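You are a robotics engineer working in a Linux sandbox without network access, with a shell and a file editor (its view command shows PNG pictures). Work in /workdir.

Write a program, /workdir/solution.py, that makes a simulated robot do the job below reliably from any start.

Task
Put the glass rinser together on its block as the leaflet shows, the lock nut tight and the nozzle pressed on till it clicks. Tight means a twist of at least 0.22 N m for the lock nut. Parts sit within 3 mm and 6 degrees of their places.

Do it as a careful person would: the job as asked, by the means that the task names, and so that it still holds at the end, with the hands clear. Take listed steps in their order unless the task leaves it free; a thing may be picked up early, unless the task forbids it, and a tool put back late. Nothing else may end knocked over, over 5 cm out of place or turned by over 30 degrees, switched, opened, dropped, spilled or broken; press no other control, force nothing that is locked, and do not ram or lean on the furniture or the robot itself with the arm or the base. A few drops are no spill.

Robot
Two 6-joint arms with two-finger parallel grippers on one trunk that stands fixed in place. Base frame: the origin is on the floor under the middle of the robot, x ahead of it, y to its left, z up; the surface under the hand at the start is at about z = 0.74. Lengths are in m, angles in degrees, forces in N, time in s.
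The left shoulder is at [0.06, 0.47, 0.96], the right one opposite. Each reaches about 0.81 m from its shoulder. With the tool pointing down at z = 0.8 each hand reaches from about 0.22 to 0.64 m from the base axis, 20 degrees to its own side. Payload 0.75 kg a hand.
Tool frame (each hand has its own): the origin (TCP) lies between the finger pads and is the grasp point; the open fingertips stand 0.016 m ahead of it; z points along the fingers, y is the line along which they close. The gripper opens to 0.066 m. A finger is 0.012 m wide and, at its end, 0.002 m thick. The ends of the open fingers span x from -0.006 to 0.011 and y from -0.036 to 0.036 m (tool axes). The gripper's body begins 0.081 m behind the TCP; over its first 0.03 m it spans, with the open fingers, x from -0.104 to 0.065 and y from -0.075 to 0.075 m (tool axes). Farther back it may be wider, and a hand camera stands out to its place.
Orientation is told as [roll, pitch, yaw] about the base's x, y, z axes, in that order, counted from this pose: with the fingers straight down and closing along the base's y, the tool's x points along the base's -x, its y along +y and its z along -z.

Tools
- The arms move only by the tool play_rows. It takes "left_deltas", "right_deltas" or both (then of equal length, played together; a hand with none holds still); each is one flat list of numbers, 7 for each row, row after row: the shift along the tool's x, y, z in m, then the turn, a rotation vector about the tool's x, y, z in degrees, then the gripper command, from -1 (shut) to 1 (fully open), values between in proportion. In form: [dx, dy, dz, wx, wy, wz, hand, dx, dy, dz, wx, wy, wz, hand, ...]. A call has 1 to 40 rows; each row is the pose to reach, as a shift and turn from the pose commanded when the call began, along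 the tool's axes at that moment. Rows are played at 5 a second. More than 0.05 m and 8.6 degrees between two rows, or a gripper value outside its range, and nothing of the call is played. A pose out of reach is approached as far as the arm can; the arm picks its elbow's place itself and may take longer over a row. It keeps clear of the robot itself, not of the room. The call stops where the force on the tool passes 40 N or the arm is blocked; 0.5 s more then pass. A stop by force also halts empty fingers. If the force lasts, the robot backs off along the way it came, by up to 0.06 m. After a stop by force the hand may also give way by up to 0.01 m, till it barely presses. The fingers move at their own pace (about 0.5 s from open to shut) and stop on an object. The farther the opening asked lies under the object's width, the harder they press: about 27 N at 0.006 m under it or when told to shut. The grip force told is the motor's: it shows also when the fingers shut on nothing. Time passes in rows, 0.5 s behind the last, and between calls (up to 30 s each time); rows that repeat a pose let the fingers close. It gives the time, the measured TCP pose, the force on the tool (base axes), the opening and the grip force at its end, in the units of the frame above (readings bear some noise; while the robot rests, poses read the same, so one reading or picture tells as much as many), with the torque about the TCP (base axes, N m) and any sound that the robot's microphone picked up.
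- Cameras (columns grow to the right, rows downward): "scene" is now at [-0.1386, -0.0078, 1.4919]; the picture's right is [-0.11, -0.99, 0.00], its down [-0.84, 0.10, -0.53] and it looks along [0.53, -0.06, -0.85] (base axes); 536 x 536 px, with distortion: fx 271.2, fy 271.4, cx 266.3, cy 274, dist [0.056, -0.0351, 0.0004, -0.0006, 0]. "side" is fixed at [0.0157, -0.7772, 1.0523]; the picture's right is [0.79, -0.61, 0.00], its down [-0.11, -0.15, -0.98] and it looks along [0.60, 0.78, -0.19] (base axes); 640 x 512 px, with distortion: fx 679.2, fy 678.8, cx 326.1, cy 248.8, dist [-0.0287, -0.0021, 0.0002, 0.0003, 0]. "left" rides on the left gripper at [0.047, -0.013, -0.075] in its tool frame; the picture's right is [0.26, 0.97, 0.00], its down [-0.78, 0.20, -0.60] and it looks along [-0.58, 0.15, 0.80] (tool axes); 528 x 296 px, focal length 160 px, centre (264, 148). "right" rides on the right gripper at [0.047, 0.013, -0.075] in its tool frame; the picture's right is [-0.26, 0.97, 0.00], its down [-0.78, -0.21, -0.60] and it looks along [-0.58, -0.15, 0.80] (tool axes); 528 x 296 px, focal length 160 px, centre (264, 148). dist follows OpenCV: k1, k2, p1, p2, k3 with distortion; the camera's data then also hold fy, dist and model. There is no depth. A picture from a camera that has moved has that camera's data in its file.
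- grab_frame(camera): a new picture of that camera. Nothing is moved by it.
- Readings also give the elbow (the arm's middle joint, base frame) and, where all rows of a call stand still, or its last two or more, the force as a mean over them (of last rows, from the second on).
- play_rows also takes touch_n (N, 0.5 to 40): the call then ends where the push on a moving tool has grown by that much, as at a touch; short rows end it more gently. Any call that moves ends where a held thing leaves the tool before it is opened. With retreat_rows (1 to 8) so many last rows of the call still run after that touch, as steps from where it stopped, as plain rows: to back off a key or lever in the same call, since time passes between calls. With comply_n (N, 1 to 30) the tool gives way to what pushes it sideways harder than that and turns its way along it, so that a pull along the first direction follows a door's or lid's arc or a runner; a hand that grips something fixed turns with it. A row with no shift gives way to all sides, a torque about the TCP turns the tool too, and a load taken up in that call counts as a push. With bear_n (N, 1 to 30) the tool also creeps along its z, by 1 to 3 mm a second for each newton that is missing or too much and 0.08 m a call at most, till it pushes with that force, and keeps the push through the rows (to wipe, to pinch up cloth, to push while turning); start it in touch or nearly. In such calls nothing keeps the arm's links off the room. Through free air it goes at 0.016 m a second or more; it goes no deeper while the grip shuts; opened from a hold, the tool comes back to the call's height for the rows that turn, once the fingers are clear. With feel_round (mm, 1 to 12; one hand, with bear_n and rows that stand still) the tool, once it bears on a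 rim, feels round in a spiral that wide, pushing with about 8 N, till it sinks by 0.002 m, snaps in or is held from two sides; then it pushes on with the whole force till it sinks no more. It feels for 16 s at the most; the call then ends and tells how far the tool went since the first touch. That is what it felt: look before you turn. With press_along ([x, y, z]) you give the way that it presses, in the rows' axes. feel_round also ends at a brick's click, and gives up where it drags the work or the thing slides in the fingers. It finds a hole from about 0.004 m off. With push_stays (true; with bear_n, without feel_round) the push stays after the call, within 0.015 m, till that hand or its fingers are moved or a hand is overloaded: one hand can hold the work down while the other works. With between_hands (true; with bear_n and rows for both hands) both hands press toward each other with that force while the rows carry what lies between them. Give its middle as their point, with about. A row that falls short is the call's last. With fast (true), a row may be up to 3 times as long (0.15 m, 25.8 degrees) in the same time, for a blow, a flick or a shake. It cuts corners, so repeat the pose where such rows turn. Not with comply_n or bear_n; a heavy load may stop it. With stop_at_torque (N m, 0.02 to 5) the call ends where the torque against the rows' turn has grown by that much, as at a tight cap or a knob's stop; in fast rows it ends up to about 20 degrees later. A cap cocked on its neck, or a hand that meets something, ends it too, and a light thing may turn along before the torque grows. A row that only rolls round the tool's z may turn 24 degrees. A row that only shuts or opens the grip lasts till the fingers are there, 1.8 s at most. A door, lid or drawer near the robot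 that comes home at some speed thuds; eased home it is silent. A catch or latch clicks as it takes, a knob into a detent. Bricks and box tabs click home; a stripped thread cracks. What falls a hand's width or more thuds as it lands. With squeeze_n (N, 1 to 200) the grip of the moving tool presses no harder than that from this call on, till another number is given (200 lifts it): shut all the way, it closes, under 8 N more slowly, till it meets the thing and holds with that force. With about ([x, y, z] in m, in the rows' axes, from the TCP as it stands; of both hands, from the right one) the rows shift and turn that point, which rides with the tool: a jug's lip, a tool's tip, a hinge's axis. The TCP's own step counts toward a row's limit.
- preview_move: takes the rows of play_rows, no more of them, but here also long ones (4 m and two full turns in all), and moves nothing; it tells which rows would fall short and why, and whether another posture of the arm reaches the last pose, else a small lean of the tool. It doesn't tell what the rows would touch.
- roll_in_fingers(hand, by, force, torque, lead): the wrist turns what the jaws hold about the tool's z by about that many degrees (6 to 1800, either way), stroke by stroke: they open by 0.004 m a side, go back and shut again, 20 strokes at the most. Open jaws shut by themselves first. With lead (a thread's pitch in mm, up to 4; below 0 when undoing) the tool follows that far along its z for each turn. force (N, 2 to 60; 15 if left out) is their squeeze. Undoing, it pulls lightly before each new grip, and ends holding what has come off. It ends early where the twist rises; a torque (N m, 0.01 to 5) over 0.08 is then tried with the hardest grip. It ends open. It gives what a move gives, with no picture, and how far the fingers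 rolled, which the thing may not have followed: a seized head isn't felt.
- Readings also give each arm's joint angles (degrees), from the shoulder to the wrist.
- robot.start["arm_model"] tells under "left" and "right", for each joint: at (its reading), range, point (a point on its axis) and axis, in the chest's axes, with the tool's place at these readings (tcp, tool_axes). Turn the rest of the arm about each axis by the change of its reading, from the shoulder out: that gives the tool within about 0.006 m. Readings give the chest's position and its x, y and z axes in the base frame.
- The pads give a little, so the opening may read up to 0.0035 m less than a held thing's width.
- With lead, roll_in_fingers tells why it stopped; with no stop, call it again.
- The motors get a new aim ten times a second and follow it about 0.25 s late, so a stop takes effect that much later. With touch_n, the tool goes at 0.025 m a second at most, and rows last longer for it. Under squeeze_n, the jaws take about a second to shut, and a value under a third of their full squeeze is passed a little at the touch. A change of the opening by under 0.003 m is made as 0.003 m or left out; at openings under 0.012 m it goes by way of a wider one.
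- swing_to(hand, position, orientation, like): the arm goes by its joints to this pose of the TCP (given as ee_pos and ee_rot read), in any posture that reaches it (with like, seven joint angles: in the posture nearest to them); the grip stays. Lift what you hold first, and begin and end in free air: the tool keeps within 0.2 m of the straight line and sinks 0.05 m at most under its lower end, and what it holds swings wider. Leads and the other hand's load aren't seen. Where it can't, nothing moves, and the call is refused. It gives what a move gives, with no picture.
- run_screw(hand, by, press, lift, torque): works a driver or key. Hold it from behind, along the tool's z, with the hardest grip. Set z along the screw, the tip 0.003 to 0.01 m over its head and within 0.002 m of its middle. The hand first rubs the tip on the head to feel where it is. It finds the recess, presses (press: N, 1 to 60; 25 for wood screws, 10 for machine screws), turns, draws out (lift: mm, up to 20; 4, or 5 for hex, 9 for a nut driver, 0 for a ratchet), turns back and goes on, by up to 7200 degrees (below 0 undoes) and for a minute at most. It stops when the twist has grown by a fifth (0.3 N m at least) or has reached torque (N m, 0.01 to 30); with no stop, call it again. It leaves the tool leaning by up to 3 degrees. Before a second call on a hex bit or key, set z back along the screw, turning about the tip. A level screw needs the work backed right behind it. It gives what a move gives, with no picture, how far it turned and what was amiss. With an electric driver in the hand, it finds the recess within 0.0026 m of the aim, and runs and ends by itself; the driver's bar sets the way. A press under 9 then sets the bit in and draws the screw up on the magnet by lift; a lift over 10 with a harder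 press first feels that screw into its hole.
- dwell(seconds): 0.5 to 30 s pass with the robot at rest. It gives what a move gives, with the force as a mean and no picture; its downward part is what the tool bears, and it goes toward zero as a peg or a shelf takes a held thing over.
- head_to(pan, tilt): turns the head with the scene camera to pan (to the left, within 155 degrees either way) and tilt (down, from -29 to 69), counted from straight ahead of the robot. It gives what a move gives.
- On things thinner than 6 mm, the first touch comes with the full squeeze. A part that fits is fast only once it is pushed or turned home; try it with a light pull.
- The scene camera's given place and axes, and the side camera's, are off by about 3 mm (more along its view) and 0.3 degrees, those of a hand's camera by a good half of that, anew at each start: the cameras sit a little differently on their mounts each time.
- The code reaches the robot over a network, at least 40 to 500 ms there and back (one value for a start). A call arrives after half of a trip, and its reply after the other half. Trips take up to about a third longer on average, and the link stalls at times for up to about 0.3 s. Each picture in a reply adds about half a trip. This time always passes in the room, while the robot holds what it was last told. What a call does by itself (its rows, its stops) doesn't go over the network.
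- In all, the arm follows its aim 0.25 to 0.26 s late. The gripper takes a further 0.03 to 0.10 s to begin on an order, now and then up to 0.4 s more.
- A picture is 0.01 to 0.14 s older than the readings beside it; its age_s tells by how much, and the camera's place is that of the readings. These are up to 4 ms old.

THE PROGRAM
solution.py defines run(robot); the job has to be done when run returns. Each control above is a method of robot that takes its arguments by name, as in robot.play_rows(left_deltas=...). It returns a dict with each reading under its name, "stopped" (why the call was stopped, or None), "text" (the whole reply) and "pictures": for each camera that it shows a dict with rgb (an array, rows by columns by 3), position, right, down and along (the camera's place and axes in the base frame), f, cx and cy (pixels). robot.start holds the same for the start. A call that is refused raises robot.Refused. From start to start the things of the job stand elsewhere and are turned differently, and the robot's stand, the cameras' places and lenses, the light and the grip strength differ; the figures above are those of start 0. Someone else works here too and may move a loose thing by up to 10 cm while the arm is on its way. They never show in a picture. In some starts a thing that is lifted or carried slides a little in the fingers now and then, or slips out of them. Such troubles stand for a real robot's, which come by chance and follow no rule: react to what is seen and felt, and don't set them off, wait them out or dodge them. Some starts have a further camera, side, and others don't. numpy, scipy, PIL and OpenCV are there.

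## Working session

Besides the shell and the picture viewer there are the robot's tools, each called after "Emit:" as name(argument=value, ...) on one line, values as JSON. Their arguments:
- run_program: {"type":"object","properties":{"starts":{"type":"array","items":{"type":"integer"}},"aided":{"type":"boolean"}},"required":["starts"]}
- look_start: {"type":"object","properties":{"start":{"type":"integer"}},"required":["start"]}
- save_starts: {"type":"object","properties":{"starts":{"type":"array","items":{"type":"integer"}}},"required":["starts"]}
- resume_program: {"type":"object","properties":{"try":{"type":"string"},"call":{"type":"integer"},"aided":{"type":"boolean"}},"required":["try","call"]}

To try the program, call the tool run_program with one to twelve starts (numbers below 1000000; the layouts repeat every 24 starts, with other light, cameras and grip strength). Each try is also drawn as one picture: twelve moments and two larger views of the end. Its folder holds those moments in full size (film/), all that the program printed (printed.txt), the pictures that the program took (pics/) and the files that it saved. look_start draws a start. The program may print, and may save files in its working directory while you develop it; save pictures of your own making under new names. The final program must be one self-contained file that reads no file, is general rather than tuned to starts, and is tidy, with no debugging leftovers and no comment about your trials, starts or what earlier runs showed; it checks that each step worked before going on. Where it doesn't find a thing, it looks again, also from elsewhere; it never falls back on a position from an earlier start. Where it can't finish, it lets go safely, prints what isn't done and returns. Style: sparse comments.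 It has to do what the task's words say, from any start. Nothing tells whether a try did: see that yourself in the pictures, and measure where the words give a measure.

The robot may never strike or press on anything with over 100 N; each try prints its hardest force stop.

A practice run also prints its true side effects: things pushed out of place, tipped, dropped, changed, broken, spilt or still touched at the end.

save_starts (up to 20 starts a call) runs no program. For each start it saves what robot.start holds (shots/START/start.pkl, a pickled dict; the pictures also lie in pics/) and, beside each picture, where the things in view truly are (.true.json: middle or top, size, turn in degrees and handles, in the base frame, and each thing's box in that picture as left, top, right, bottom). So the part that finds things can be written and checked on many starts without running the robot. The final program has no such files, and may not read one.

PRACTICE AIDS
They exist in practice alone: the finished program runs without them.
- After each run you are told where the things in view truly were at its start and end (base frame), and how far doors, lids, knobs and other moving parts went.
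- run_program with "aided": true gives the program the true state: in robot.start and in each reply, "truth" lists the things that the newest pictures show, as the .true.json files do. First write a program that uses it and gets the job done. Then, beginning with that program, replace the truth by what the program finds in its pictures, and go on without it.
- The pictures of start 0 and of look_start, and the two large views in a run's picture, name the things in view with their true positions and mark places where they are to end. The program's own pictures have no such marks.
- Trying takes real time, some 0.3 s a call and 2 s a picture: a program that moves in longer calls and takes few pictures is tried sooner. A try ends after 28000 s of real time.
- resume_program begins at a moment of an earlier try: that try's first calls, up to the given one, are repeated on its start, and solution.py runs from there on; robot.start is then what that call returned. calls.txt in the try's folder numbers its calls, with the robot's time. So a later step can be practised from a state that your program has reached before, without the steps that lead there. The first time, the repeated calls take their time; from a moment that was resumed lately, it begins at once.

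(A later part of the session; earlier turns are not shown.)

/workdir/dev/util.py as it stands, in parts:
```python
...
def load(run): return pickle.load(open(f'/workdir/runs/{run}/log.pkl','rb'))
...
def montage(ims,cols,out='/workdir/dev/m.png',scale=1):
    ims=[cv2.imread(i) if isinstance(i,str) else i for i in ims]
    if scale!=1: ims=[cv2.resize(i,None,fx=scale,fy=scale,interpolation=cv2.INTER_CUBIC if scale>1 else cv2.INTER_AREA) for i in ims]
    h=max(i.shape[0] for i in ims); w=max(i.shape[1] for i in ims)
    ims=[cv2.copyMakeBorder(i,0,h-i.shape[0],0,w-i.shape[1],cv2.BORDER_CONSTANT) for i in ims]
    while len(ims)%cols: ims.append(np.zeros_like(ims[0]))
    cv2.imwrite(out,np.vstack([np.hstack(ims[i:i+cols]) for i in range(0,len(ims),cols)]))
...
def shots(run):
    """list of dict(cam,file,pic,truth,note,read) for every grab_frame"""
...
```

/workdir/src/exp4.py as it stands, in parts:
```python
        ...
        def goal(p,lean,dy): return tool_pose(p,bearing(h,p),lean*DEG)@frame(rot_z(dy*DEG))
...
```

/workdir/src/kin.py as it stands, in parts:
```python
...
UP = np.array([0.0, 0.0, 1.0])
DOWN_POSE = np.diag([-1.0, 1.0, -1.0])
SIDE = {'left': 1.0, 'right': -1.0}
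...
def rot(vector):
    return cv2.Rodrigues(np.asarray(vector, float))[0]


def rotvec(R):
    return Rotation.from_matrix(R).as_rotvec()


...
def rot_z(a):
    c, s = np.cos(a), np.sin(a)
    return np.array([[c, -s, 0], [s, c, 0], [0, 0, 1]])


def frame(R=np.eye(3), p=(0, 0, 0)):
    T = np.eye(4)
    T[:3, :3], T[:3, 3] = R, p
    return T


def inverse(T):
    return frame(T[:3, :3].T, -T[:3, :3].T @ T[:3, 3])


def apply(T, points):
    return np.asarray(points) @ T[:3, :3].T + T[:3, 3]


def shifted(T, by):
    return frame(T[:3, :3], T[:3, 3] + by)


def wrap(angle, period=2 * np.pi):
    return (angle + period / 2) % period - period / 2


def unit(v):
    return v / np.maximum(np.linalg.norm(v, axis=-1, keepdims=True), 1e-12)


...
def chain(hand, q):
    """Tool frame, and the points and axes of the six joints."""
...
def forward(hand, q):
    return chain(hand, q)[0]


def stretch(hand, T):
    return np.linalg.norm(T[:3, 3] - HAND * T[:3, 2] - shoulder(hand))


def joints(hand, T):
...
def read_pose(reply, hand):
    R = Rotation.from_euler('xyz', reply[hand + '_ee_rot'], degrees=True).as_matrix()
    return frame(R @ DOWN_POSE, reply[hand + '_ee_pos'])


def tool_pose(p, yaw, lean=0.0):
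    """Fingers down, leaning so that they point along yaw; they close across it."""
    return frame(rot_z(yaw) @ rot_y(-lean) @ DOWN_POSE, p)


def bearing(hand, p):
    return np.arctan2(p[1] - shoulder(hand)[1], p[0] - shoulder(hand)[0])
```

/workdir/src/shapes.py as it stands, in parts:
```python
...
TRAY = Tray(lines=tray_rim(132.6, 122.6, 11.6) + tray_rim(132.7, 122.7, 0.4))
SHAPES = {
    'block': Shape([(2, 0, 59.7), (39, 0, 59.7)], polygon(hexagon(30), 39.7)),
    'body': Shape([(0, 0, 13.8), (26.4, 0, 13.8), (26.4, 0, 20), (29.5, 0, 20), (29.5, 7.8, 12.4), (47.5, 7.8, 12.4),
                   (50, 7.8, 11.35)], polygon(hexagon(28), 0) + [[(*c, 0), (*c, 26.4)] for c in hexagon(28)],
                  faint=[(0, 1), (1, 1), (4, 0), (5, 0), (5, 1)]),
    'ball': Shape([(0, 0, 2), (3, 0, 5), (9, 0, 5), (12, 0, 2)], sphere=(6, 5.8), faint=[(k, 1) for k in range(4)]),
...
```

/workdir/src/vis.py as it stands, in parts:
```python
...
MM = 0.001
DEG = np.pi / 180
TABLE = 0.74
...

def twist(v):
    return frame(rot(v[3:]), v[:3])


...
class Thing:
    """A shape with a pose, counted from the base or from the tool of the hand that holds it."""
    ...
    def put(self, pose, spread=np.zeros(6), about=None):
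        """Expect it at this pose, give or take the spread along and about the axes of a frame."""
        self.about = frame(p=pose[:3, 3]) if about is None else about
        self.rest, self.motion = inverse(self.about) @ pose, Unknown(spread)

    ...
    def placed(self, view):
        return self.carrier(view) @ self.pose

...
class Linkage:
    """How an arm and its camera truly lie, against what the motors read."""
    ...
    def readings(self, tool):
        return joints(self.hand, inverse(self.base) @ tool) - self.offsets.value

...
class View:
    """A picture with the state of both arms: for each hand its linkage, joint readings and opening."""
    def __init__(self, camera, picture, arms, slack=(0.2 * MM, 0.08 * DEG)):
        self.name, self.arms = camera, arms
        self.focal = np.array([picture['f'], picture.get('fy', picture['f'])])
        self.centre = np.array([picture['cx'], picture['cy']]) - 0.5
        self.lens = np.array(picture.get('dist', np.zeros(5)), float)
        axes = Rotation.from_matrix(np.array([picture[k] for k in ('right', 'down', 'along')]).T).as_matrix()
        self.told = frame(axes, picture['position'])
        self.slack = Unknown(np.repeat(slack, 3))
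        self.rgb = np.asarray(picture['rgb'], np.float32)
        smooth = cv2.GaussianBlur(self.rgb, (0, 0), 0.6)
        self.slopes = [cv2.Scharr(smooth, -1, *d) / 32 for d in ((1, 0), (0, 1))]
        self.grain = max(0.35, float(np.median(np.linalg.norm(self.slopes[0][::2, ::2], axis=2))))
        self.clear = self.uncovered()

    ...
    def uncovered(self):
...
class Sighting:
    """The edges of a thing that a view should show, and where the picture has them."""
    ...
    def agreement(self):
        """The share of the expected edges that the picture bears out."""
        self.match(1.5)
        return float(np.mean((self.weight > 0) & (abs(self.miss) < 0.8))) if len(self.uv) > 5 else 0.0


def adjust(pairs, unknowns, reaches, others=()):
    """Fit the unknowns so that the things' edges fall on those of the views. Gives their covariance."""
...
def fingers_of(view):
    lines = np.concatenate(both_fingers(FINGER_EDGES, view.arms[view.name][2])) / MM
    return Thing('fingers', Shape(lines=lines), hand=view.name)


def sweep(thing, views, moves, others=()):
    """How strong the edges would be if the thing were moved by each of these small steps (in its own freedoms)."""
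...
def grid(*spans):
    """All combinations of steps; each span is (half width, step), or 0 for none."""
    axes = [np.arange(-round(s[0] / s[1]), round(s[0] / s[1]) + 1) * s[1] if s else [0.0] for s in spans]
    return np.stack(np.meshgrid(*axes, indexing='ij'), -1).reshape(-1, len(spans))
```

```bash
cd /workdir/src; cat > arm.py <<'E'

# ---------------------------------------------------------------- arms
SAG = np.array([0, 2.55, 2.1, 3, 3, 0]) * DEG
FRICTION = np.array([0.3, 0.25, 0.25, 0.05, 0.1, 0.2]) * DEG
LOAD_FRICTION = np.array([0, 1.0, 0.8, 0, 0, 0]) * DEG
STIFFNESS = np.array([90, 265, 227, 40, 37, 20])
OPEN = 0.066


def between(start, goal, shares):
    turn, shift = rotvec(goal[:3, :3] @ start[:3, :3].T), goal[:3, 3] - start[:3, 3]
    return [frame(rot(turn * s) @ start[:3, :3], start[:3, 3] + shift * s) for s in shares]


def steps(start, goal, length, angle):
    step = inverse(start) @ goal
    return int(np.ceil(max(np.linalg.norm(step[:3, 3]) / length, np.linalg.norm(rotvec(step[:3, :3])) / angle, 1e-6)))


def eased(start, goal, speed):
    t = np.linspace(0, 1, max(steps(start, goal, speed * 0.2 / 1.5, 7 * DEG / 1.5), 2) + 1)[1:]
    return between(start, goal, 3 * t ** 2 - 2 * t ** 3)


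class Arm:
    """Brings a soft arm to true poses, by aiming ahead of its sag and friction."""

    def __init__(self, robot, hand):
        self.robot, self.hand, self.reply = robot, hand, robot.start
        picture = robot.start['pictures'][hand]
        self.linkage = Linkage(hand, inverse(read_pose(robot.start, hand)) @ camera_pose(picture))
        self.aim, self.goal, self.opening = self.q, self.q, OPEN
        self.trim, self.way = np.zeros(3), np.zeros(6)

    @property
    def q(self):
        return joints(self.hand, read_pose(self.reply, self.hand))

    @property
    def pose(self):
        return self.linkage.tool(self.q)

    @property
    def target(self):
        return self.linkage.tool(self.goal)

    @property
    def width(self):
        return self.reply[self.hand + '_grip_width']

    def lead(self, q, push=0.0):
        """How far the aim has to lie ahead of the joints, for them to go on turning and to push down by that much."""
        tool, points, axes = chain(self.hand, q)
        lever = np.cross(axes, points[3] + 0.1 * tool[:3, 2] - points)[:, 2]
        return (SAG * lever + self.way * (FRICTION + LOAD_FRICTION * abs(lever)) -
                push * np.cross(axes, tool[:3, 3] - points)[:, 2] / STIFFNESS)

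    def command(self, control, **arguments):
        self.reply = getattr(self.robot, control)(**arguments)
        return self.reply

    def play(self, aims, **options):
        start = last = forward(self.hand, self.aim)
        poses = []
        for T in [forward(self.hand, aim) for aim in aims]:
            poses += between(last, T, np.linspace(0, 1, steps(last, T, 0.048, 8.3 * DEG) + 1)[1:])
            last = T
        for first in range(0, len(poses), 40):
            rows = []
            for T in poses[first:first + 40]:
                step = inverse(start) @ T
                rows += [*step[:3, 3], *np.degrees(rotvec(step[:3, :3])), 2 * self.opening / OPEN - 1]
            if self.command('play_rows', **{self.hand + '_deltas': [float(v) for v in rows]}, **options)['stopped']:
                self.aim = self.goal = self.q
                return
            start = T
        self.aim = aims[-1]

    def follow(self, poses, pushes=0.0, rest=1, **options):
        last, aims = self.goal, []
        for T, push in zip(poses, np.broadcast_to(pushes, len(poses))):
            self.goal = self.linkage.readings(T)
            turning = abs(self.goal - last) > 0.02 * DEG
            self.way, last = np.where(turning, np.sign(self.goal - last), self.way), np.where(turning, self.goal, last)
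            q = self.linkage.readings(shifted(T, rot_z(self.goal[0]) @ self.trim))
            aims.append(q + self.lead(q, push))
        self.robot.note.update(goal=self.goal, way=self.way, aim=aims[-1], hand=self.hand, trim=self.trim)  # dev
        self.play(aims + aims[-1:] * rest, **options)

    def move(self, *goals, speed=0.2, **options):
        self.follow(sum((eased(a, b, speed) for a, b in zip((self.target,) + goals, goals)), []), **options)

    def miss(self, point):
        return apply(self.pose, point) - apply(self.target, point)

    def settle(self, goal, point, within, hop, tries=6):
        """Come down on the goal again and again, till this point of the tool lands close enough to its place."""
        aside = rot_z(self.goal[0])[:, 1] * 0.3 * MM
        for _ in range(tries):
            self.move(shifted(goal, hop + aside), goal, speed=0.03)
            miss = self.miss(point)
            self.trim = np.clip(self.trim - 0.6 * miss @ rot_z(self.goal[0]), -8 * MM, 8 * MM)
            say('    settle', miss @ rot_z(self.goal[0]) / MM, 'trim', self.trim / MM)  # dev
            if np.linalg.norm(miss * [1, 1, 0.4]) < within:
                break

    def swing(self, goal):
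        self.goal, self.way = self.linkage.readings(goal), np.zeros(6)
        self.aim = self.goal + self.lead(self.goal)
        T = forward(self.hand, self.aim)
        angles = Rotation.from_matrix(T[:3, :3] @ DOWN_POSE).as_euler('xyz', degrees=True)
        self.command('swing_to', hand=self.hand, position=T[:3, 3].tolist(), orientation=angles.tolist())

    def grip(self, opening, **options):
        self.opening = opening
        self.play([self.aim] * 2, **options)
E
python3 - <<'E'
import re
s=open('/workdir/src/vis.py').read()
s=s.replace("""        axes = Rotation.from_matrix(np.array([picture[k] for k in ('right', 'down', 'along')]).T).as_matrix()
        self.told = frame(axes, picture['position'])
""","""        self.told = camera_pose(picture)
""")
s=s.replace("""def twist(v):""","""def camera_pose(picture):
    axes = np.array([picture[k] for k in ('right', 'down', 'along')]).T
    return frame(Rotation.from_matrix(axes).as_matrix(), picture['position'])


def twist(v):""")
open('/workdir/src/vis.py','w').write(s)
E
cat > devlog.py <<'E'

import pickle, time, base64, traceback
STATE = None
LINES = []
def say(*a):
    LINES.append(' '.join(np.array2string(np.asarray(x, float), precision=1, suppress_small=True, max_line_width=200) if isinstance(x, np.ndarray) else '%.4g' % x if isinstance(x, float) else str(x) for x in a))
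def fmt(T): return '%s tilt %s' % ((T[:3, 3] * 1e3).round(1), np.degrees(np.arcsin(np.clip(T[:2, 2], -1, 1))).round(1))
NAMES={'holding block':'block','valve body':'body','valve ball':'ball','valve spring':'spring','plunger':'plunger','rubber seal':'seal','drip dish':'dish','fibre washer':'washer','lock nut':'nut','rubber boot':'boot','press star':'star','spray nozzle':'nozzle'}
TRUTH = {}
def tpose(n):
    t=TRUTH[n]; return frame(rot_z(np.radians(t['yaw']+90*(n[:4]=='tray'))),[*t['centre'][:2],t['foot_top_z'][0]])
def tr(n):
    t=TRUTH.get(n); return '<%s %s %s t%s y%s>'%(n,[round(v*1e3) for v in t['centre']],[round(v*1e3) for v in t['foot_top_z']],t['tilt'],t['yaw']) if t else ''
class Logged:
    def __init__(s, robot):
        s.r = robot; s.start = robot.start; s.Refused = robot.Refused; s.log = [('start', {}, s.strip(robot.start), {})]; s.note = {}; s.t0 = time.time(); s.states = {}
    def strip(s, r):
        for t in r.get('truth',[]):
            n='tray'+'LR'[t['centre'][1]<0] if t['name']=='parts tray' else NAMES.get(t['name'])
            if n: TRUTH[n]=t
        d = {k: v for k, v in r.items() if k not in ('pictures',)}
        d['pictures'] = {c: {k: v for k, v in p.items() if k != 'rgb'} for c, p in r.get('pictures', {}).items()}
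        return d
    def __getattr__(s, n):
        f = getattr(s.r, n)
        def g(**k):
            r = f(**k); s.note['wall'] = time.time() - s.t0; s.log.append((n, k, s.strip(r), dict(s.note)))
            for l in r.get('text', '').split('\n'):
                if not l.startswith(('left_', 'right_', 'left j', 'right j', 'chest', 'head', 'time', 'taken')) and l: say('   !', len(s.log) - 1, l)
            return r
        return g
    def save(s):
        pickle.dump(s.log, open('log.pkl', 'wb')); pickle.dump(s.states, open('states.pkl', 'wb')); open('dev.txt', 'w').write('\n'.join(LINES) + '\nwall %d sim %s\n' % (time.time() - s.t0, [e[2]['time_s'] for e in s.log if 'time_s' in e[2]][-1]))
E
cat > exp8.py <<'E'

TIP=np.array([0.001,0,0.0166]); STATION=np.array([0.335,0.01,TABLE]); SAFE=0.90
GRIP=dict(body=(25,33,25),ball=(12,2,8),spring=(12,8,6),plunger=(9,40,15),seal=(50,-3,5),washer=(40,-3,10),nut=(38,3,20),boot=(27,5,6),dish=(3,6,27),star=(7,-3,27),nozzle=(17,3,27))
def run(robot):
    robot = Logged(robot)
    try: Job(robot).go()
    except Exception: say(traceback.format_exc())
    finally: robot.save()
class Job:
    def __init__(s,robot):
        s.robot=robot; s.T={}
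        if STATE:
            s.arms={}
            for h,d in STATE['arms'].items():
                a=s.arms[h]=Arm.__new__(Arm); a.__dict__.update(d['d']); a.robot=robot; a.linkage=l=Linkage(h,d['m']); l.offsets.value,l.foot_error.value,l.mount_error.value=d['v']
            for n,(P,h) in STATE['things'].items(): s.T[n]=Thing(n,SHAPES.get(n,TRAY),P,h)
        else:
            s.arms={h:Arm(robot,h) for h in SIDE}; s.learn()
    def keep(s,tag):
        s.robot.states[tag]=pickle.dumps(dict(call=len(s.robot.log)-1,tag=tag,things={n:(t.pose,t.hand) for n,t in s.T.items()},arms={h:dict(d={k:v for k,v in a.__dict__.items() if k not in('robot','linkage')},m=a.linkage.told_mount,v=[a.linkage.offsets.value,a.linkage.foot_error.value,a.linkage.mount_error.value]) for h,a in s.arms.items()})); say('STATE',tag,len(s.robot.log)-1)
    def learn(s):
        for n in TRUTH:
            if n not in s.T: s.T[n]=Thing(n,SHAPES.get(n,TRAY)); s.T[n].put(tpose(n),[.5*MM,.5*MM,0,0,0,.5*DEG])
    def view(s,c,p): return View(c,p,{h:(a.linkage,a.q,a.width) for h,a in s.arms.items()})
    def look(s,c):
        r=s.robot.grab_frame(camera=c); s.learn(); return s.view(c,r['pictures'][c])
    @property
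    def all(s): return list(s.T.values())
    def at(s,h,tip,dyaw=0,lean=0):
        while True:
            T=tool_pose(tip,bearing(h,tip),lean*DEG)@frame(rot_z(-dyaw*DEG))@frame(p=-TIP)
            if stretch(h,T)<0.585 or lean>70: return T
            lean+=1
    def above(s,a,T,z=SAFE):
        T=shifted(T,[0,0,max(0,z-T[2,3])]); b=bearing(a.hand,T[:3,3])
        while stretch(a.hand,T)>0.592: T=shifted(T,-rot_z(b)[:,0]*.002)
        return T
    def goto(s,a,T):
        if np.linalg.norm((T-a.pose)[:2,3])>.06: a.move(s.above(a,a.target),s.above(a,T),T)
        else: a.move(T,speed=.12)
    def calibrate(s):
        V=[s.view(h,s.robot.start['pictures'][h]) for h in SIDE]; yb=s.T['block'].pose[1,3]
        for h,a in s.arms.items(): a.swing(s.at(h,[.35,.35*SIDE[h],.93])); V.append(s.look(h))
        for h,a in s.arms.items():
            for p,dy,le in (([.45,yb+.2*SIDE[h],.87],30*SIDE[h],10),([.4,yb+.08*SIDE[h],.86],0,0),([.33,.02*SIDE[h],.86],50*SIDE[h],0)):
                a.move(s.at(h,p,dy,le)); V.append(s.look(h))
            a.move(s.at(h,[.35,.3*SIDE[h],.9]))
            vs=[v for v in V if v.name==h]; l=a.linkage
            adjust([(v,fingers_of(v)) for v in vs],[l.mount_error],(14,10,7,5,3,2,1.2))
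            for v in vs: v.clear=v.uncovered()
            adjust([(v,s.T[n]) for v in vs for n in ('trayL','trayR','block')],[l.offsets,l.foot_error],(24,24,16,16,12,8,6,4),s.all)
        big=[s.T[n] for n in ('trayL','trayR','block','seal','washer','nut','dish','body','boot')]
        adjust([(v,t) for v in V for t in big],[u for a in s.arms.values() for u in (a.linkage.offsets,a.linkage.foot_error)]+[t.motion for t in big],(6,4,3,2,1.5,1.2),s.all)
        for h,a in s.arms.items(): say(h,np.degrees(a.linkage.offsets.value),a.linkage.foot_error.value*1e3)
    def locate(s,t,V,span=4*MM,z=.4*MM,tilt=0):
        sp=[3*MM,3*MM,z,tilt,tilt,3*DEG*(t.name in('block','body','star'))]; t.put(t.pose,sp)
        g=grid((span,.5*MM),(span,.5*MM),0,0,0,0); t.motion.value=g[sweep(t,V,g,s.all).argmax()]; t.put(t.pose,sp)
        adjust([(v,t) for v in V],[t.motion],(2,1.5,1.2),s.all)
        say('  located',t.name,fmt(t.pose),[round(Sighting(v,t,s.all).agreement(),2) for v in V],tr(t.name))
    def inhand(s,a,t):
        v=s.look(a.hand); sp=[2*MM,.4*MM,1.*MM,(4 if t.name=='dish' else 1)*DEG,3*DEG,2*DEG*(t.name in('body','star','dish'))]; ab=frame(p=TIP-[0,0,.003]); t.put(t.pose,sp,ab)
        g=grid((3*MM,.5*MM),0,(2*MM,1*MM),(8*DEG,.5*DEG) if t.name=='dish' else 0,0,0); t.motion.value=g[sweep(t,[v],g,s.all).argmax()]
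        adjust([(v,t)],[t.motion],(3,2,1.5,1.2),s.all)
        say('  in hand',t.name,t.motion.value*np.r_[[1e3]*3,[57.3]*3],round(Sighting(v,t,s.all).agreement(),2),fmt(t.placed(v)),tr(t.name)); return v
    def drag(s):
        a=s.arms['left']; b=s.T['block']; p=b.pose[:3,3]
        a.opening=.010; T=s.at('left',p+[0,0,.03]); s.goto(a,shifted(T,[0,0,.03])); a.move(T,speed=.05)
        for q in ([STATION[0]-.005,p[1],TABLE],STATION-[0,.015,0]):
            a.move(s.at('left',np.array(q)+[0,0,.03]),speed=.08)
        a.goal=a.q; a.move(a.pose); a.move(shifted(a.pose,[0,0,.05])); a.grip(OPEN); V=[s.look('left')]; a.move(a.pose@frame(p=[-.035,0,0])); V.append(s.look('left')); b.put(tpose('block')); s.locate(b,V)
    def grasp(s,a,t):
        w,z,f=GRIP[t.name]; p=t.pose[:3,3]+UP*z*MM; b=bearing(a.hand,p); dy=0
        if t.name=='dish': p=p+rot_z(b)[:,1]*-.0622; dy=(b-bearing(a.hand,p))/DEG
        if t.name in('seal','washer'): dy=-b/DEG
        if t.name=='star':
            y=b+wrap(np.arctan2(t.pose[1,0],t.pose[0,0])-b-np.pi,.4*np.pi); p=p-rot_z(y)[:,0]*.026; dy=(y-bearing(a.hand,p))/DEG
        T=s.at(a.hand,p,dy); return shifted(T,UP*max(0,6.5*MM*np.hypot(*T[:2,2])-1*MM)*(0<z<7))
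    def pick(s,a,t):
        w,z,f=GRIP[t.name]; a.opening=OPEN; T=s.grasp(a,t); s.goto(a,T@frame(p=[-.025,0,-.045])); V=[s.look(a.hand)]; t.put(tpose(t.name))
        T=s.grasp(a,t); s.goto(a,T@frame(p=[0,0,-.03])); V.append(s.look(a.hand)); s.locate(t,V,2*MM)
        T=s.grasp(a,t); a.grip(min(OPEN,(w+12)*MM)); a.settle(T,TIP,1*MM,UP*.008)
        a.grip(0,squeeze_n=f); P=inverse(a.pose)@t.pose
        say('  grip lean',round(np.degrees(np.arccos(-T[2,2]))),'w',a.width,a.reply[a.hand+'_finger_force'],'in tool',P[:3,3]*1e3)
        if t.name!='dish': P[1,3]=0
        t.hand=a.hand; t.put(P); a.move(s.above(a,T,T[2,3]+.03),speed=.05); s.inhand(a,t)
    def carry_pose(s,a,t,p,yaw=None):
        H=t.pose; ax=H[:3,2]; y=unit(np.array([0,1.,0])-ax*ax[1]); F=frame(np.array([np.cross(y,ax),y,ax]).T,H[:3,3]); b=bearing(a.hand,p)
        if yaw is not None:
            D=inverse(F)@H; b+=wrap(yaw-np.arctan2(D[1,0],D[0,0])-b,np.pi/3)
        return frame(rot_z(b),p)@inverse(F)
    def survey(s,a,names):
        V=[]; a.opening=OPEN; top=s.T['block'].pose[:3,3]*[1,1,0]+UP*(.865 if 'plunger' in names else .83)
        for x in (-.035,.0): s.goto(a,s.at(a.hand,top)@frame(p=[x,0,0])); V.append(s.look(a.hand))
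        for n in names: s.locate(s.T[n],V,2*MM,tilt=2*DEG*(n=='plunger'))
    def place(s,a,t,base,top,depth):
        base=s.T[base]; tgt=lambda:apply(base.pose,UP*top*MM); yaw=lambda:np.arctan2(base.pose[1,0],base.pose[0,0]) if t.name=='body' else None
        at=lambda dz:s.carry_pose(a,t,tgt()+UP*dz*MM,yaw()); rel=lambda:(apply(a.pose,t.pose[:3,3])-tgt())*1e3
        a.move(s.above(a,a.target),s.above(a,at(0))); s.inhand(a,t)
        a.move(s.above(a,at(0)),at(10),speed=.08); s.inhand(a,t); s.keep(t.name+'_over')
        a.settle(at(2.5),t.pose[:3,3],.5*MM,UP*.008); s.look('side')
        for dz in [d for d in (-4,) if d>-depth]+[-depth]:
            a.move(at(dz),speed=.025); say('  down',dz,rel(),a.reply[a.hand+'_contact_force']); s.inhand(a,t); s.look('side')
            if rel()[2]>dz+3: break
    def release(s,a,t,seat):
        P=a.pose@t.pose; a.grip(min(OPEN,a.width+.010)); t.hand=None
        a.move(s.above(a,a.target,.885),speed=.06); s.look(a.hand); s.look('side'); say('  released',tr(t.name),tr('body'))
        t.put(tpose(t.name))
    def go(s):
        L,R=s.arms.values(); last=L
        plan=((L,'body','block',40,10),(L,'ball','body',50,0),(L,'spring','body',50,5),(L,'plunger','body',50,14),(L,'seal','body',50,16),(R,'dish','body',50,12),(L,'washer','body',50,6),(L,'nut','body',50,3))
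        s.calibrate(); s.drag()
        for a,n,base,top,depth in plan:
            say(n,len(s.robot.log)); s.robot.note['tag']=n; s.keep(n)
            if a is not last: s.goto(last,s.at(last.hand,[.35,.3*SIDE[last.hand],.9])); last=a
            if n!='body': s.survey(a,['block','body']+['plunger']*(n not in('ball','spring','plunger')))
            t=s.T[n]; s.pick(a,t); s.place(a,t,base,top,depth); s.release(a,t,.76)
        s.survey(a,['block','nut','plunger']); s.keep('screw')
E
cat kin.py vis.py shapes.py arm.py devlog.py exp8.py > ../solution.py; cd ..; python3 -c "import solution"
```

```text
(no output)
```

Emit:
run_program(starts=[1,2,3], aided=true)

```text
start 1: the program ran to its end; ended at 476 s after 296 calls; force stops 0; side effects: none; picture: runs/012_start1/film.png
truly, at the start (base frame, m): holding block middle [0.511, 0.049, 0.76], turned -92.0 degrees; valve body middle [0.477, 0.183, 0.769], turned -56.0 degrees; valve ball middle [0.582, 0.268, 0.75], turned -23.0 degrees; valve spring middle [0.558, 0.424, 0.749], turned 87.0 degrees; plunger middle [0.423, 0.304, 0.771], turned 132.0 degrees; rubber seal middle [0.538, 0.257, 0.755], turned -90.0 degrees; drip dish middle [0.594, -0.199, 0.754], turned -88.0 degrees; fibre washer middle [0.538, 0.179, 0.754], turned -90.0 degrees; rubber boot middle [0.396, 0.396, 0.748], turned 135.0 degrees; press star middle [0.47, -0.113, 0.76], turned -88.0 degrees; lock nut middle [0.579, 0.339, 0.75], turned -144.0 degrees; spray nozzle middle [0.465, -0.225, 0.756], turned -88.0 degrees; parts tray middle [0.538, -0.162, 0.751], turned -88.0 degrees; parts tray middle [0.538, 0.255, 0.748], turned -90.0 degrees
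truly, at the end (base frame, m): holding block middle [0.351, 0.014, 0.76], turned -85.0 degrees; valve body middle [0.35, 0.014, 0.791], turned -85.0 degrees; plunger middle [0.351, 0.014, 0.827], turned 96.0 degrees; drip dish middle [0.35, 0.014, 0.81], turned -51.0 degrees; fibre washer middle [0.351, 0.014, 0.805], turned -147.0 degrees; rubber boot middle [0.396, 0.396, 0.748], turned 135.0 degrees; press star middle [0.47, -0.113, 0.76], turned -88.0 degrees; lock nut middle [0.35, 0.014, 0.821], turned 173.0 degrees; spray nozzle middle [0.465, -0.225, 0.756], turned -88.0 degrees; parts tray middle [0.538, -0.162, 0.751], turned -88.0 degrees; parts tray middle [0.538, 0.255, 0.748], turned -90.0 degrees

start 2: the program ran to its end; ended at 506 s after 299 calls; force stops 0; side effects: none; picture: runs/012_start2/film.png
truly, at the start (base frame, m): holding block middle [0.483, 0.09, 0.76], turned 11.0 degrees; valve body middle [0.591, 0.405, 0.769], turned 143.0 degrees; valve ball middle [0.495, 0.394, 0.75], turned 151.0 degrees; valve spring middle [0.447, 0.243, 0.753], turned 145.0 degrees; plunger middle [0.653, 0.234, 0.771], turned -23.0 degrees; rubber seal middle [0.538, 0.307, 0.755], turned -90.0 degrees; drip dish middle [0.599, -0.169, 0.754], turned -89.0 degrees; fibre washer middle [0.538, 0.229, 0.754], turned -90.0 degrees; rubber boot middle [0.643, 0.324, 0.752], turned -95.0 degrees; press star middle [0.477, -0.079, 0.76], turned -89.0 degrees; lock nut middle [0.468, 0.47, 0.746], turned -30.0 degrees; spray nozzle middle [0.47, -0.191, 0.756], turned -89.0 degrees; parts tray middle [0.544, -0.13, 0.751], turned -89.0 degrees; parts tray middle [0.538, 0.305, 0.748], turned -90.0 degrees
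truly, at the end (base frame, m): holding block middle [0.349, 0.012, 0.76], turned 26.0 degrees; valve body middle [0.349, 0.012, 0.791], turned 86.0 degrees; plunger middle [0.348, 0.013, 0.827], turned -63.0 degrees; drip dish middle [0.349, 0.011, 0.81], turned -59.0 degrees; fibre washer middle [0.349, 0.011, 0.805], turned -147.0 degrees; press star middle [0.477, -0.079, 0.76], turned -89.0 degrees; lock nut middle [0.349, 0.012, 0.821], turned -94.0 degrees; spray nozzle middle [0.47, -0.191, 0.756], turned -89.0 degrees; parts tray middle [0.544, -0.13, 0.751], turned -89.0 degrees; parts tray middle [0.538, 0.305, 0.748], turned -90.0 degrees

start 3: the program ran to its end; ended at 431 s after 307 calls; force stops 0; side effects: none; picture: runs/012_start3/film.png
truly, at the start (base frame, m): holding block middle [0.462, 0.035, 0.76], turned -88.0 degrees; valve body middle [0.629, 0.265, 0.769], turned 142.0 degrees; valve ball middle [0.44, 0.286, 0.75], turned 61.0 degrees; valve spring middle [0.613, 0.202, 0.753], turned -159.0 degrees; plunger middle [0.61, 0.367, 0.771], turned 166.0 degrees; rubber seal middle [0.538, 0.257, 0.755], turned -90.0 degrees; drip dish middle [0.601, -0.216, 0.754], turned -87.0 degrees; fibre washer middle [0.538, 0.179, 0.754], turned -90.0 degrees; rubber boot middle [0.449, 0.419, 0.748], turned -179.0 degrees; press star middle [0.476, -0.13, 0.76], turned -87.0 degrees; lock nut middle [0.616, 0.423, 0.746], turned 20.0 degrees; spray nozzle middle [0.472, -0.242, 0.756], turned -87.0 degrees; parts tray middle [0.538, 0.255, 0.748], turned -90.0 degrees; parts tray middle [0.544, -0.178, 0.751], turned -87.0 degrees
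truly, at the end (base frame, m): holding block middle [0.352, 0.013, 0.76], turned -88.0 degrees; valve body middle [0.352, 0.013, 0.791], turned 92.0 degrees; plunger middle [0.353, 0.014, 0.827], turned 121.0 degrees; drip dish middle [0.351, 0.012, 0.81], turned -45.0 degrees; fibre washer middle [0.351, 0.013, 0.805], turned -148.0 degrees; rubber boot middle [0.449, 0.419, 0.748], turned -179.0 degrees; press star middle [0.476, -0.13, 0.76], turned -87.0 degrees; lock nut middle [0.352, 0.013, 0.821], turned -33.0 degrees; spray nozzle middle [0.472, -0.242, 0.756], turned -87.0 degrees; parts tray middle [0.544, -0.178, 0.751], turned -87.0 degrees; parts tray middle [0.538, 0.255, 0.748], turned -90.0 degrees
```

```bash
cd /workdir; grep -v settle runs/012_start1/dev.txt | sed 's/  */ /g' | cut -c1-170 | sed -n '1,18p;62,200p'; grep -h -E "down|!" runs/012_start[23]/dev.txt | sed 's/  */ /g'; grep -c settle runs/012_start*/dev.txt
```

```text
left [-1.2 -0. 0.3 3.4 1.4 -0.5] [ 6.3 -1.3 -0.9 5.5 -5.4 -0. ]
right [-0.2 0.3 -0.2 1.6 0.9 -4.2] [ 4.5 -3.5 -1.3 10.3 -3.7 -0. ]
 located block [350.3 14.1 739.6] tilt [-0. 0.] [0.91, 0.84] <block [351, 14, 760] [740, 780] t0 y-85.0>
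body 29
STATE body 28
 located body [477.2 183.3 744.8] tilt [-0. 0.] [0.86, 0.87] <body [477, 183, 769] [744, 794] t0 y-56.0>
 grip lean 0 w 0.0241 24.3 in tool [ 0.9 0.1 49.1]
 in hand body [-0. -0. 0.7 0.1 0.9 0.2] 0.83 [477.3 183.9 773.3] tilt [ 0.8 -0.7] <body [478, 183, 798] [773, 823] t0 y-55.0>
 in hand body [-0.1 0.1 -0.3 -0.1 -1.1 0.7] 0.72 [349.4 13.6 849.2] tilt [-0.3 0.8] <body [349, 14, 874] [848, 899] t1 y-85.0>
 in hand body [-0. -0. 0.4 -0. 0.8 0.9] 0.82 [349.1 15.5 788.1] tilt [ 0.2 -0.7] <body [349, 15, 813] [788, 838] t0 y-84.0>
STATE body_over 41
 down -4 [-0. -0.5 -1.5] [1.2, -0.3, 5.1]
 in hand body [-0.1 0. -0.2 -0.1 -1.1 -0.3] 0.81 [350.7 12.9 778.4] tilt [-0.7 1. ] <body [350, 14, 803] [778, 828] t1 y-83.0>
 down -10 [ 0.2 -0.4 -9.4] [-4.0, 6.9, -0.9]
 in hand body [-0. 0.1 -0. -0.2 -0.2 -0. ] 0.82 [350.7 13.7 770.3] tilt [-0.1 -0.2] <body [350, 14, 795] [769, 820] t1 y-83.0>
 released <body [350, 14, 791] [766, 816] t0 y-84.0> <body [350, 14, 791] [766, 816] t0 y-84.0>
ball 59
STATE ball 58
 located block [350.3 13.9 739.9] tilt [-0. 0.] [0.97, 1.0] <block [351, 14, 760] [740, 780] t0 y-85.0>
 located body [350.2 14.1 768.3] tilt [ 0. -0.] [0.77, 0.91] <body [350, 14, 791] [766, 816] t0 y-84.0>
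 located plunger [350.4 14.1 800.1] tilt [ 1.1 -1.5] [0.6, 0.82] <plunger [351, 13, 827] [800, 854] t1 y100.0>
 located seal [538.1 257.5 753.9] tilt [ 0. -0.] [0.91, 0.91] <seal [538, 257, 755] [753, 757] t0 y-90.0>
 grip lean 0 w 0.0496 7 in tool [-1.1 -0.8 12.3]
 in hand seal [-0. 0. 0.1 -0.3 0.7 0. ] 0.76 [541.3 257.2 784.9] tilt [ 0.4 -0.3] <seal [541, 257, 786] [784, 789] t1 y-90.0>
 in hand seal [-0.2 0. 0.2 -0.1 -0.2 -0. ] 0.8 [351.2 12.6 888.6] tilt [-0.1 0.1] <seal [351, 12, 890] [888, 893] t1 y-148.0>
 in hand seal [ 0. -0. -0. -0.2 0.3 0. ] 0.72 [349.9 13.7 829.3] tilt [ 0.2 -0.4] <seal [350, 13, 831] [829, 833] t0 y-148.0>
STATE seal_over 177
 down -4 [-0.4 -0.5 -3.7] [-0.2, -0.1, 1.7]
 in hand seal [ 0.1 0. -0.2 0.3 0.9 -0. ] 0.73 [349.7 13.6 814.8] tilt [ 0.6 -0.5] <seal [350, 13, 816] [814, 818] t1 y-148.0>
 down -16 [ -0.3 -0. -15.6] [1.2, -2.0, 0.8]
 in hand seal [-0.1 0. 0.2 0. -0.6 -0. ] 0.74 [349.9 14. 802.5] tilt [-0.1 0.4] <seal [350, 14, 804] [801, 807] t1 y-148.0>
 released <seal [350, 14, 798] [796, 800] t0 y-148.0> <body [350, 14, 791] [766, 816] t0 y-84.0>
dish 195
STATE dish 194
 located block [349.9 12.8 739.8] tilt [-0. 0.] [0.83, 1.0] <block [351, 14, 760] [740, 780] t0 y-85.0>
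 located body [350.1 12.4 768.5] tilt [ 0. -0.] [0.56, 0.62] <body [350, 14, 791] [766, 816] t0 y-84.0>
 located plunger [350.6 12.4 800.2] tilt [ 0.9 -0.5] [0.55, 0.67] <plunger [351, 13, 827] [800, 854] t1 y100.0>
 located dish [ 594.8 -197.8 745.2] tilt [ 0. -0.] [0.78, 0.72] <dish [594, -199, 754] [744, 764] t0 y-88.0>
 grip lean 6 w 0.0043 30.7 in tool [ 0.6 62.6 21.4]
 in hand dish [ 2.2 0.3 0.9 6. -0.7 -1.9] 0.49 [ 591.8 -200.2 764.3] tilt [-3.5 5.3] <dish [590, -203, 776] [759, 793] t5 y-83.0>
 in hand dish [-0.5 -0.7 -0.2 -1.1 1.6 -0.3] 0.55 [349.3 13. 877.5] tilt [1.4 0.9] <dish [350, 12, 886] [874, 898] t1 y-51.0>
 in hand dish [-0. -0.1 0.4 -0.1 0.5 0.2] 0.5 [349.5 13.1 826.8] tilt [0.3 0.5] <dish [349, 11, 836] [825, 847] t0 y-51.0>
STATE dish_over 212
 down -4 [ 0.5 1.2 -3.4] [1.2, 3.9, 1.6]
 in hand dish [-0.3 0. 0.4 -0.6 0.2 0.6] 0.55 [350.9 14.5 815.4] tilt [0.7 0. ] <dish [351, 12, 824] [813, 836] t1 y-51.0>
 down -12 [ -0.3 2. -10.4] [1.6, 2.0, 0.2]
 in hand dish [-0.4 -0. -1.1 0.5 -0.2 -0.2] 0.6 [350. 14.5 808.6] tilt [-0.3 0.1] <dish [349, 12, 817] [805, 829] t1 y-51.0>
 released <dish [351, 14, 810] [800, 820] t0 y-51.0> <body [350, 13, 791] [766, 816] t0 y-85.0>
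washer 227
STATE washer 226
 located block [347.9 10.8 739.8] tilt [-0. 0.] [0.0, 0.0] <block [351, 14, 760] [740, 780] t0 y-85.0>
 located body [350.2 14.1 768.4] tilt [ 0. -0.] [0.62, 0.85] <body [350, 13, 791] [766, 816] t0 y-85.0>
 located plunger [350.8 13.4 800.4] tilt [0.7 0.5] [0.73, 0.76] <plunger [351, 14, 827] [800, 854] t1 y98.0>
 located washer [538.4 179.5 753.3] tilt [-0. -0.] [0.91, 0.81] <washer [538, 179, 754] [753, 756] t0 y-90.0>
 grip lean 0 w 0.0394 8.4 in tool [-1.2 -0.3 9.4]
 in hand washer [ 1.4 -0. -0.2 -0.2 0.4 0. ] 0.68 [539.8 178.7 788.9] tilt [-0.3 0.2] <washer [540, 178, 792] [790, 794] t1 y-90.0>
 in hand washer [ 0.1 -0.1 -0.3 0.2 -0.4 0. ] 0.78 [350.5 13.7 891. ] tilt [-0.1 0.4] <washer [351, 13, 892] [890, 893] t0 y-147.0>
 in hand washer [-0. -0. 0.3 -0.2 -0.1 -0. ] 0.75 [349.6 12.5 828.5] tilt [-0.1 0. ] <washer [350, 13, 829] [827, 830] t0 y-147.0>
STATE washer_over 244
 down -4 [-0.6 -0. -3.5] [1.3, -0.5, 1.6]
 in hand washer [-1. 0.2 1.2 0.1 -0.8 -0. ] 0.74 [350.2 13.4 813.8] tilt [-0.3 1. ] <washer [350, 14, 816] [814, 817] t0 y-148.0>
 down -6 [ 0.8 -0. -5.7] [-3.7, 6.8, 0.4]
 in hand washer [-0. -0.1 0.1 -0.7 -0.3 -0. ] 0.78 [350.9 14. 812.6] tilt [-0.9 -0. ] <washer [351, 14, 815] [813, 817] t1 y-147.0>
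 released <washer [351, 14, 805] [804, 807] t0 y-147.0> <body [350, 14, 791] [766, 816] t0 y-85.0>
nut 262
STATE nut 261
 located block [345.9 8.8 739.8] tilt [-0. 0.] [0.0, 0.0] <block [351, 14, 760] [740, 780] t0 y-85.0>
 located body [349.9 14.6 768.1] tilt [ 0. -0.] [0.87, 0.87] <body [350, 14, 791] [766, 816] t0 y-85.0>
 located plunger [350.6 14.4 800.5] tilt [0.4 0.8] [0.65, 0.74] <plunger [351, 14, 827] [799, 854] t2 y97.0>
 located nut [579.5 339.7 744.6] tilt [-0. -0.] [0.88, 0.93] <nut [579, 339, 750] [744, 756] t0 y-144.0>
 grip lean 0 w 0.0371 17.9 in tool [-0. 0. 18.6]
 in hand nut [ 0.7 0. 0.4 -0.3 -1.8 -0. ] 0.93 [580.3 339.7 775.1] tilt [-2.2 0.3] <nut [579, 339, 781] [775, 787] t0 y-143.0>
 in hand nut [-0.1 0. -0. 0. 0.6 0. ] 0.96 [349.8 14.6 880.9] tilt [ 0.4 -0.4] <nut [350, 14, 886] [880, 893] t2 y173.0>
 in hand nut [ 0.2 0.1 -0. -0.3 1.4 0. ] 0.9 [349.8 14.6 828.4] tilt [ 0.3 -1. ] <nut [350, 14, 834] [827, 840] t1 y173.0>
STATE nut_over 278
 down -3 [ 0.3 -0.2 -2.7] [1.3, -0.3, 4.5]
 in hand nut [ 0.1 -0. -0.2 0.5 0.1 -0. ] 0.85 [350.1 14.4 815.6] tilt [0.4 0.1] <nut [350, 14, 821] [815, 827] t0 y173.0>
 released <nut [350, 14, 821] [815, 827] t0 y173.0> <body [350, 14, 791] [766, 816] t0 y-85.0>
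 located block [343.9 6.8 739.8] tilt [-0. 0.] [0.0, 0.0] <block [351, 14, 760] [740, 780] t0 y-85.0>
 located nut [349.8 14.2 815.6] tilt [-0. 0.] [0.88, 0.87] <nut [350, 14, 821] [815, 827] t0 y173.0>
 located plunger [350.5 14.2 800.8] tilt [0.8 0.9] [0.62, 0.74] <plunger [351, 14, 827] [799, 854] t2 y96.0>
STATE screw 296
wall 642 sim 475.0
 down -4 [ 0.1 -0.2 -1.9] [-0.1, 2.3, 3.6]
 down -10 [ 2. -2.1 -1.7] [-4.3, 8.3, 6.2]
 down 0 [-1.6 0.8 -0.3] [-1.8, 4.3, 3.0]
 down -4 [-0.2 -0.3 -3.4] [-0.9, -0.7, 1.7]
 down -5 [-0.3 -1.1 -4.6] [-4.1, 6.8, 1.1]
 down -4 [-0.7 0.1 -3. ] [-0.4, 0.9, 2.0]
 down -14 [ -0.6 0.1 -14.6] [-2.2, 2.2, 0.3]
 down -4 [-0.7 -0.8 -2.5] [-0.2, 4.4, 4.6]
 down -16 [ 1.1 -1.6 -7.9] [3.3, -3.9, 3.8]
 down -4 [ 0.2 0.6 -2.5] [0.0, 0.8, 1.0]
 down -12 [ 0.2 1.6 -10.4] [0.8, 1.3, -0.2]
 down -4 [ 0.4 -1. -2. ] [0.5, -0.2, 0.9]
 down -6 [-0.1 -0.9 -4.3] [3.6, -6.1, -1.9]
 down -3 [-0. 0.8 -1.1] [0.9, 0.4, 6.8]
 down -4 [ 0.4 -0.2 -2. ] [0.6, 0.3, 4.1]
 down -10 [ 0.8 -0.3 -9.4] [-3.6, 5.7, 0.1]
 down 0 [-0.6 -0.9 -0. ] [0.7, -0.3, 1.4]
 down -4 [ 0.3 -0.9 -4. ] [1.9, -0.8, 2.4]
 down -5 [ 0.3 -1.1 -4.3] [-4.3, 5.6, -0.1]
 down -4 [-0.1 -0.4 -3.2] [0.2, -0.1, 2.7]
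 down -14 [ 0.5 -0.3 -11.7] [0.7, -0.1, 2.1]
 down -4 [-0.1 0.1 -2.9] [0.8, -1.5, 1.6]
 down -16 [ -0.2 -0. -16.4] [1.8, -1.6, 1.3]
 down -4 [-0.7 -0.2 -5. ] [2.1, 2.9, 0.9]
 down -12 [ -0.6 -0.6 -12.6] [5.8, 9.1, -2.4]
 down -4 [-0.7 -1.3 -2.7] [0.6, 0.4, 4.1]
 down -6 [-0.4 -0.3 -5.8] [4.7, -7.2, -2.9]
 down -3 [-0.1 0.1 -1.6] [0.2, 0.6, 4.9]
runs/012_start1/dev.txt:56
runs/012_start2/dev.txt:59
runs/012_start3/dev.txt:67
```

```bash
cd /workdir/src; cat > ../dev/build.py <<'E'
import sys,pickle,base64
# build.py files... [@run:tag]
files=[a for a in sys.argv[1:] if a[0]!='@']; st=[a[1:] for a in sys.argv[1:] if a[0]=='@']
s=''.join(open(f'/workdir/src/{f}.py').read() for f in files)
if st:
    run,tag=st[0].split(':'); b=pickle.load(open(f'/workdir/runs/{run}/states.pkl','rb'))[tag]
    s=s.replace('STATE = None','STATE = pickle.loads(base64.b64decode(%r))'%base64.b64encode(b)); print('resume',run,'call',pickle.loads(b)['call'])
open('/workdir/solution.py','w').write(s); compile(s,'solution','exec')
E
cat > exp9.py <<'E'
    def go(s):
        a=s.arms['left']; t=s.T['nut']; del s.T['block']; s.look('left')
        T=s.at('left',t.pose[:3,3]+UP*3*MM); a.grip(.050); a.move(s.above(a,T,.87)); a.settle(T,TIP*[0,0,1],.6*MM,UP*.008)
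        for k in range(7):
            say('before',fmt(a.pose),np.degrees(a.q))
            r=a.command('roll_in_fingers',hand='left',by=180 if k<2 else 360,force=15,torque=.3,lead=2.)
            s.look('left'); s.look('side'); say(r['time_s'],fmt(a.pose),r['left_contact_force'],r['left_moment'],a.width,tr('nut'),tr('body'),tr('block'),tr('washer'),tr('dish'))
        s.keep('boot')
E
python3 ../dev/build.py kin vis shapes arm devlog exp8 exp9 @012_start1:screw; tail -3 ../runs/012_start1/calls.txt | cut -c1-200
```

```text
resume 012_start1 call 296
294 473.2 s grab_frame
295 475.0 s play_rows
296 475.3 s grab_frame
```

Emit:
resume_program(try="012_start1", call=296, aided=true)

```text
start 1: the program ran to its end; ended at 804 s after 28 calls; force stops 0; side effects: none; picture: runs/013_start1/film.png
truly, at the start (base frame, m): holding block middle [0.511, 0.049, 0.76], turned -92.0 degrees; valve body middle [0.477, 0.183, 0.769], turned -56.0 degrees; valve ball middle [0.582, 0.268, 0.75], turned -23.0 degrees; valve spring middle [0.558, 0.424, 0.749], turned 87.0 degrees; plunger middle [0.423, 0.304, 0.771], turned 132.0 degrees; rubber seal middle [0.538, 0.257, 0.755], turned -90.0 degrees; drip dish middle [0.594, -0.199, 0.754], turned -88.0 degrees; fibre washer middle [0.538, 0.179, 0.754], turned -90.0 degrees; rubber boot middle [0.396, 0.396, 0.748], turned 135.0 degrees; press star middle [0.47, -0.113, 0.76], turned -88.0 degrees; lock nut middle [0.579, 0.339, 0.75], turned -144.0 degrees; spray nozzle middle [0.465, -0.225, 0.756], turned -88.0 degrees; parts tray middle [0.538, -0.162, 0.751], turned -88.0 degrees; parts tray middle [0.538, 0.255, 0.748], turned -90.0 degrees
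truly, at the end (base frame, m): holding block middle [0.351, 0.014, 0.76], turned -85.0 degrees; valve body middle [0.35, 0.014, 0.791], turned -85.0 degrees; plunger middle [0.351, 0.013, 0.827], turned -76.0 degrees; drip dish middle [0.35, 0.013, 0.81], turned -53.0 degrees; fibre washer middle [0.35, 0.014, 0.805], turned 84.0 degrees; rubber boot middle [0.396, 0.396, 0.748], turned 135.0 degrees; press star middle [0.47, -0.113, 0.76], turned -88.0 degrees; lock nut middle [0.35, 0.014, 0.817], turned -108.0 degrees; spray nozzle middle [0.465, -0.225, 0.756], turned -88.0 degrees; parts tray middle [0.538, -0.162, 0.751], turned -88.0 degrees; parts tray middle [0.538, 0.255, 0.748], turned -90.0 degrees
```

```bash
cd /workdir; cat runs/013_start1/dev.txt | sed 's/  */ /g' | cut -c1-420; cd dev; python3 -c "
from util import *
S=shots('013_start1'); print(len(S))
montage([S[i]['file'] for i in (1,3,7,13)],2)"
```

```text
 settle [0.2 0.6 0.5] trim [ 0.4 -0.5 -0.2]
 settle [-1.2 0.1 -0.8] trim [ 1.2 -0.6 0.3]
 settle [0.6 0.2 0.6] trim [ 0.8 -0.7 -0. ]
 settle [-0.2 -0.4 -0.2] trim [ 0.9 -0.5 0.1]
before [349.9 13.3 835.1] tilt [0.2 0.1] [-56.9 44.3 64.2 -3.7 69.7 -0.1]
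 ! 8 fingers rolled: 180.0
 ! 8 strokes: 3
523.8 [352.1 11.9 837.8] tilt [-0.9 1.5] [-4.3, 5.7, 0.9] [-0.05, 0.02, 0.05] 0.0661 <nut [351, 14, 820] [814, 826] t0 y-5.0> <body [351, 14, 791] [766, 816] t0 y-89.0> <block [351, 14, 760] [740, 780] t0 y-85.0> <washer [351, 14, 805] [804, 807] t0 y-151.0> <dish [351, 14, 810] [800, 820] t0 y-55.0>
before [352.1 11.9 837.8] tilt [-0.9 1.5] [-56.7 46.1 60.4 -3.9 73.5 -0.7]
 ! 11 fingers rolled: 150.0
 ! 11 strokes: 2
 ! 11 stopped: the grip shut on nothing
571.9 [351.9 6.9 841. ] tilt [-0.1 1.3] [1.6, -2.7, 1.9] [0.02, 0.01, -0.01] 0.022 <nut [351, 15, 819] [813, 825] t0 y-169.0> <body [351, 15, 791] [766, 816] t0 y-85.0> <block [351, 14, 760] [740, 780] t0 y-85.0> <washer [351, 15, 806] [804, 807] t0 y-146.0> <dish [351, 15, 810] [799, 821] t0 y-51.0>
before [351.9 6.9 841. ] tilt [-0.1 1.3] [-57.2 46.3 59.2 -3.2 73.8 -32.3]
 ! 14 fingers rolled: 0.0
 ! 14 strokes: 0
 ! 14 stopped: the jaws are shut, and hold nothing
575 [351.6 7.2 841.2] tilt [-0.1 1.4] [-1.7, 1.9, 0.4] [-0.06, -0.03, 0.0] 0.022 <nut [351, 15, 819] [813, 825] t1 y-169.0> <body [351, 15, 791] [766, 816] t1 y-85.0> <block [351, 14, 760] [740, 780] t0 y-85.0> <washer [351, 15, 806] [804, 807] t1 y-146.0> <dish [351, 15, 810] [799, 821] t1 y-51.0>
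before [351.6 7.2 841.2] tilt [-0.1 1.4] [-57.2 46.3 59.2 -3.2 73.9 -32.4]
 ! 17 fingers rolled: 0.0
 ! 17 strokes: 0
 ! 17 stopped: the jaws are shut, and hold nothing
578.2 [351.5 7.4 841.7] tilt [-0.2 1.4] [-2.1, 1.6, 1.2] [-0.06, -0.04, 0.03] 0.0217 <nut [351, 15, 819] [813, 826] t1 y-169.0> <body [351, 15, 791] [766, 817] t1 y-85.0> <block [351, 14, 760] [740, 780] t0 y-85.0> <washer [351, 16, 806] [804, 808] t1 y-146.0> <dish [351, 15, 810] [798, 822] t1 y-51.0>
before [351.5 7.4 841.7] tilt [-0.2 1.4] [-57.2 46.3 59.1 -3.3 74.1 -32.3]
 ! 20 fingers rolled: 183.0
 ! 20 strokes: 5
655.9 [349.9 7.5 827.3] tilt [0.2 2.5] [1.3, 0.0, -0.3] [0.02, 0.06, -0.02] 0.0655 <nut [351, 14, 819] [813, 825] t0 y163.0> <body [351, 14, 791] [766, 816] t0 y-85.0> <block [351, 14, 760] [740, 780] t0 y-85.0> <washer [350, 13, 805] [804, 807] t0 y-146.0> <dish [350, 14, 810] [800, 820] t0 y-51.0>
before [349.9 7.5 827.3] tilt [0.2 2.5] [-57.7 47.7 59.4 -2.3 73.1 175.1]
 ! 23 fingers rolled: 163.0
 ! 23 strokes: 4
731.5 [353.8 10.3 827.8] tilt [1. 1.9] [2.2, -1.4, 1.0] [0.02, 0.02, 0.04] 0.0661 <nut [351, 14, 818] [812, 824] t0 y2.0> <body [351, 14, 791] [766, 816] t0 y-86.0> <block [351, 14, 760] [740, 780] t0 y-85.0> <washer [350, 14, 805] [804, 807] t0 y-149.0> <dish [350, 13, 810] [800, 820] t0 y-53.0>
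before [353.8 10.3 827.8] tilt [1. 1.9] [-57.3 46.8 61. -1.9 71.5 143.8]
 ! 26 fingers rolled: 148.0
 ! 26 strokes: 4
803.2 [346.5 11.4 831.6] tilt [0.9 2.7] [-2.8, 5.3, 0.3] [-0.06, 0.0, 0.06] 0.0661 <nut [350, 14, 817] [811, 823] t0 y-108.0> <body [350, 14, 791] [766, 816] t0 y-85.0> <block [351, 14, 760] [740, 780] t0 y-85.0> <washer [350, 14, 805] [804, 807] t0 y84.0> <dish [350, 13, 810] [800, 820] t0 y-53.0>
STATE boot 28
wall 372 sim 803.2
15
```

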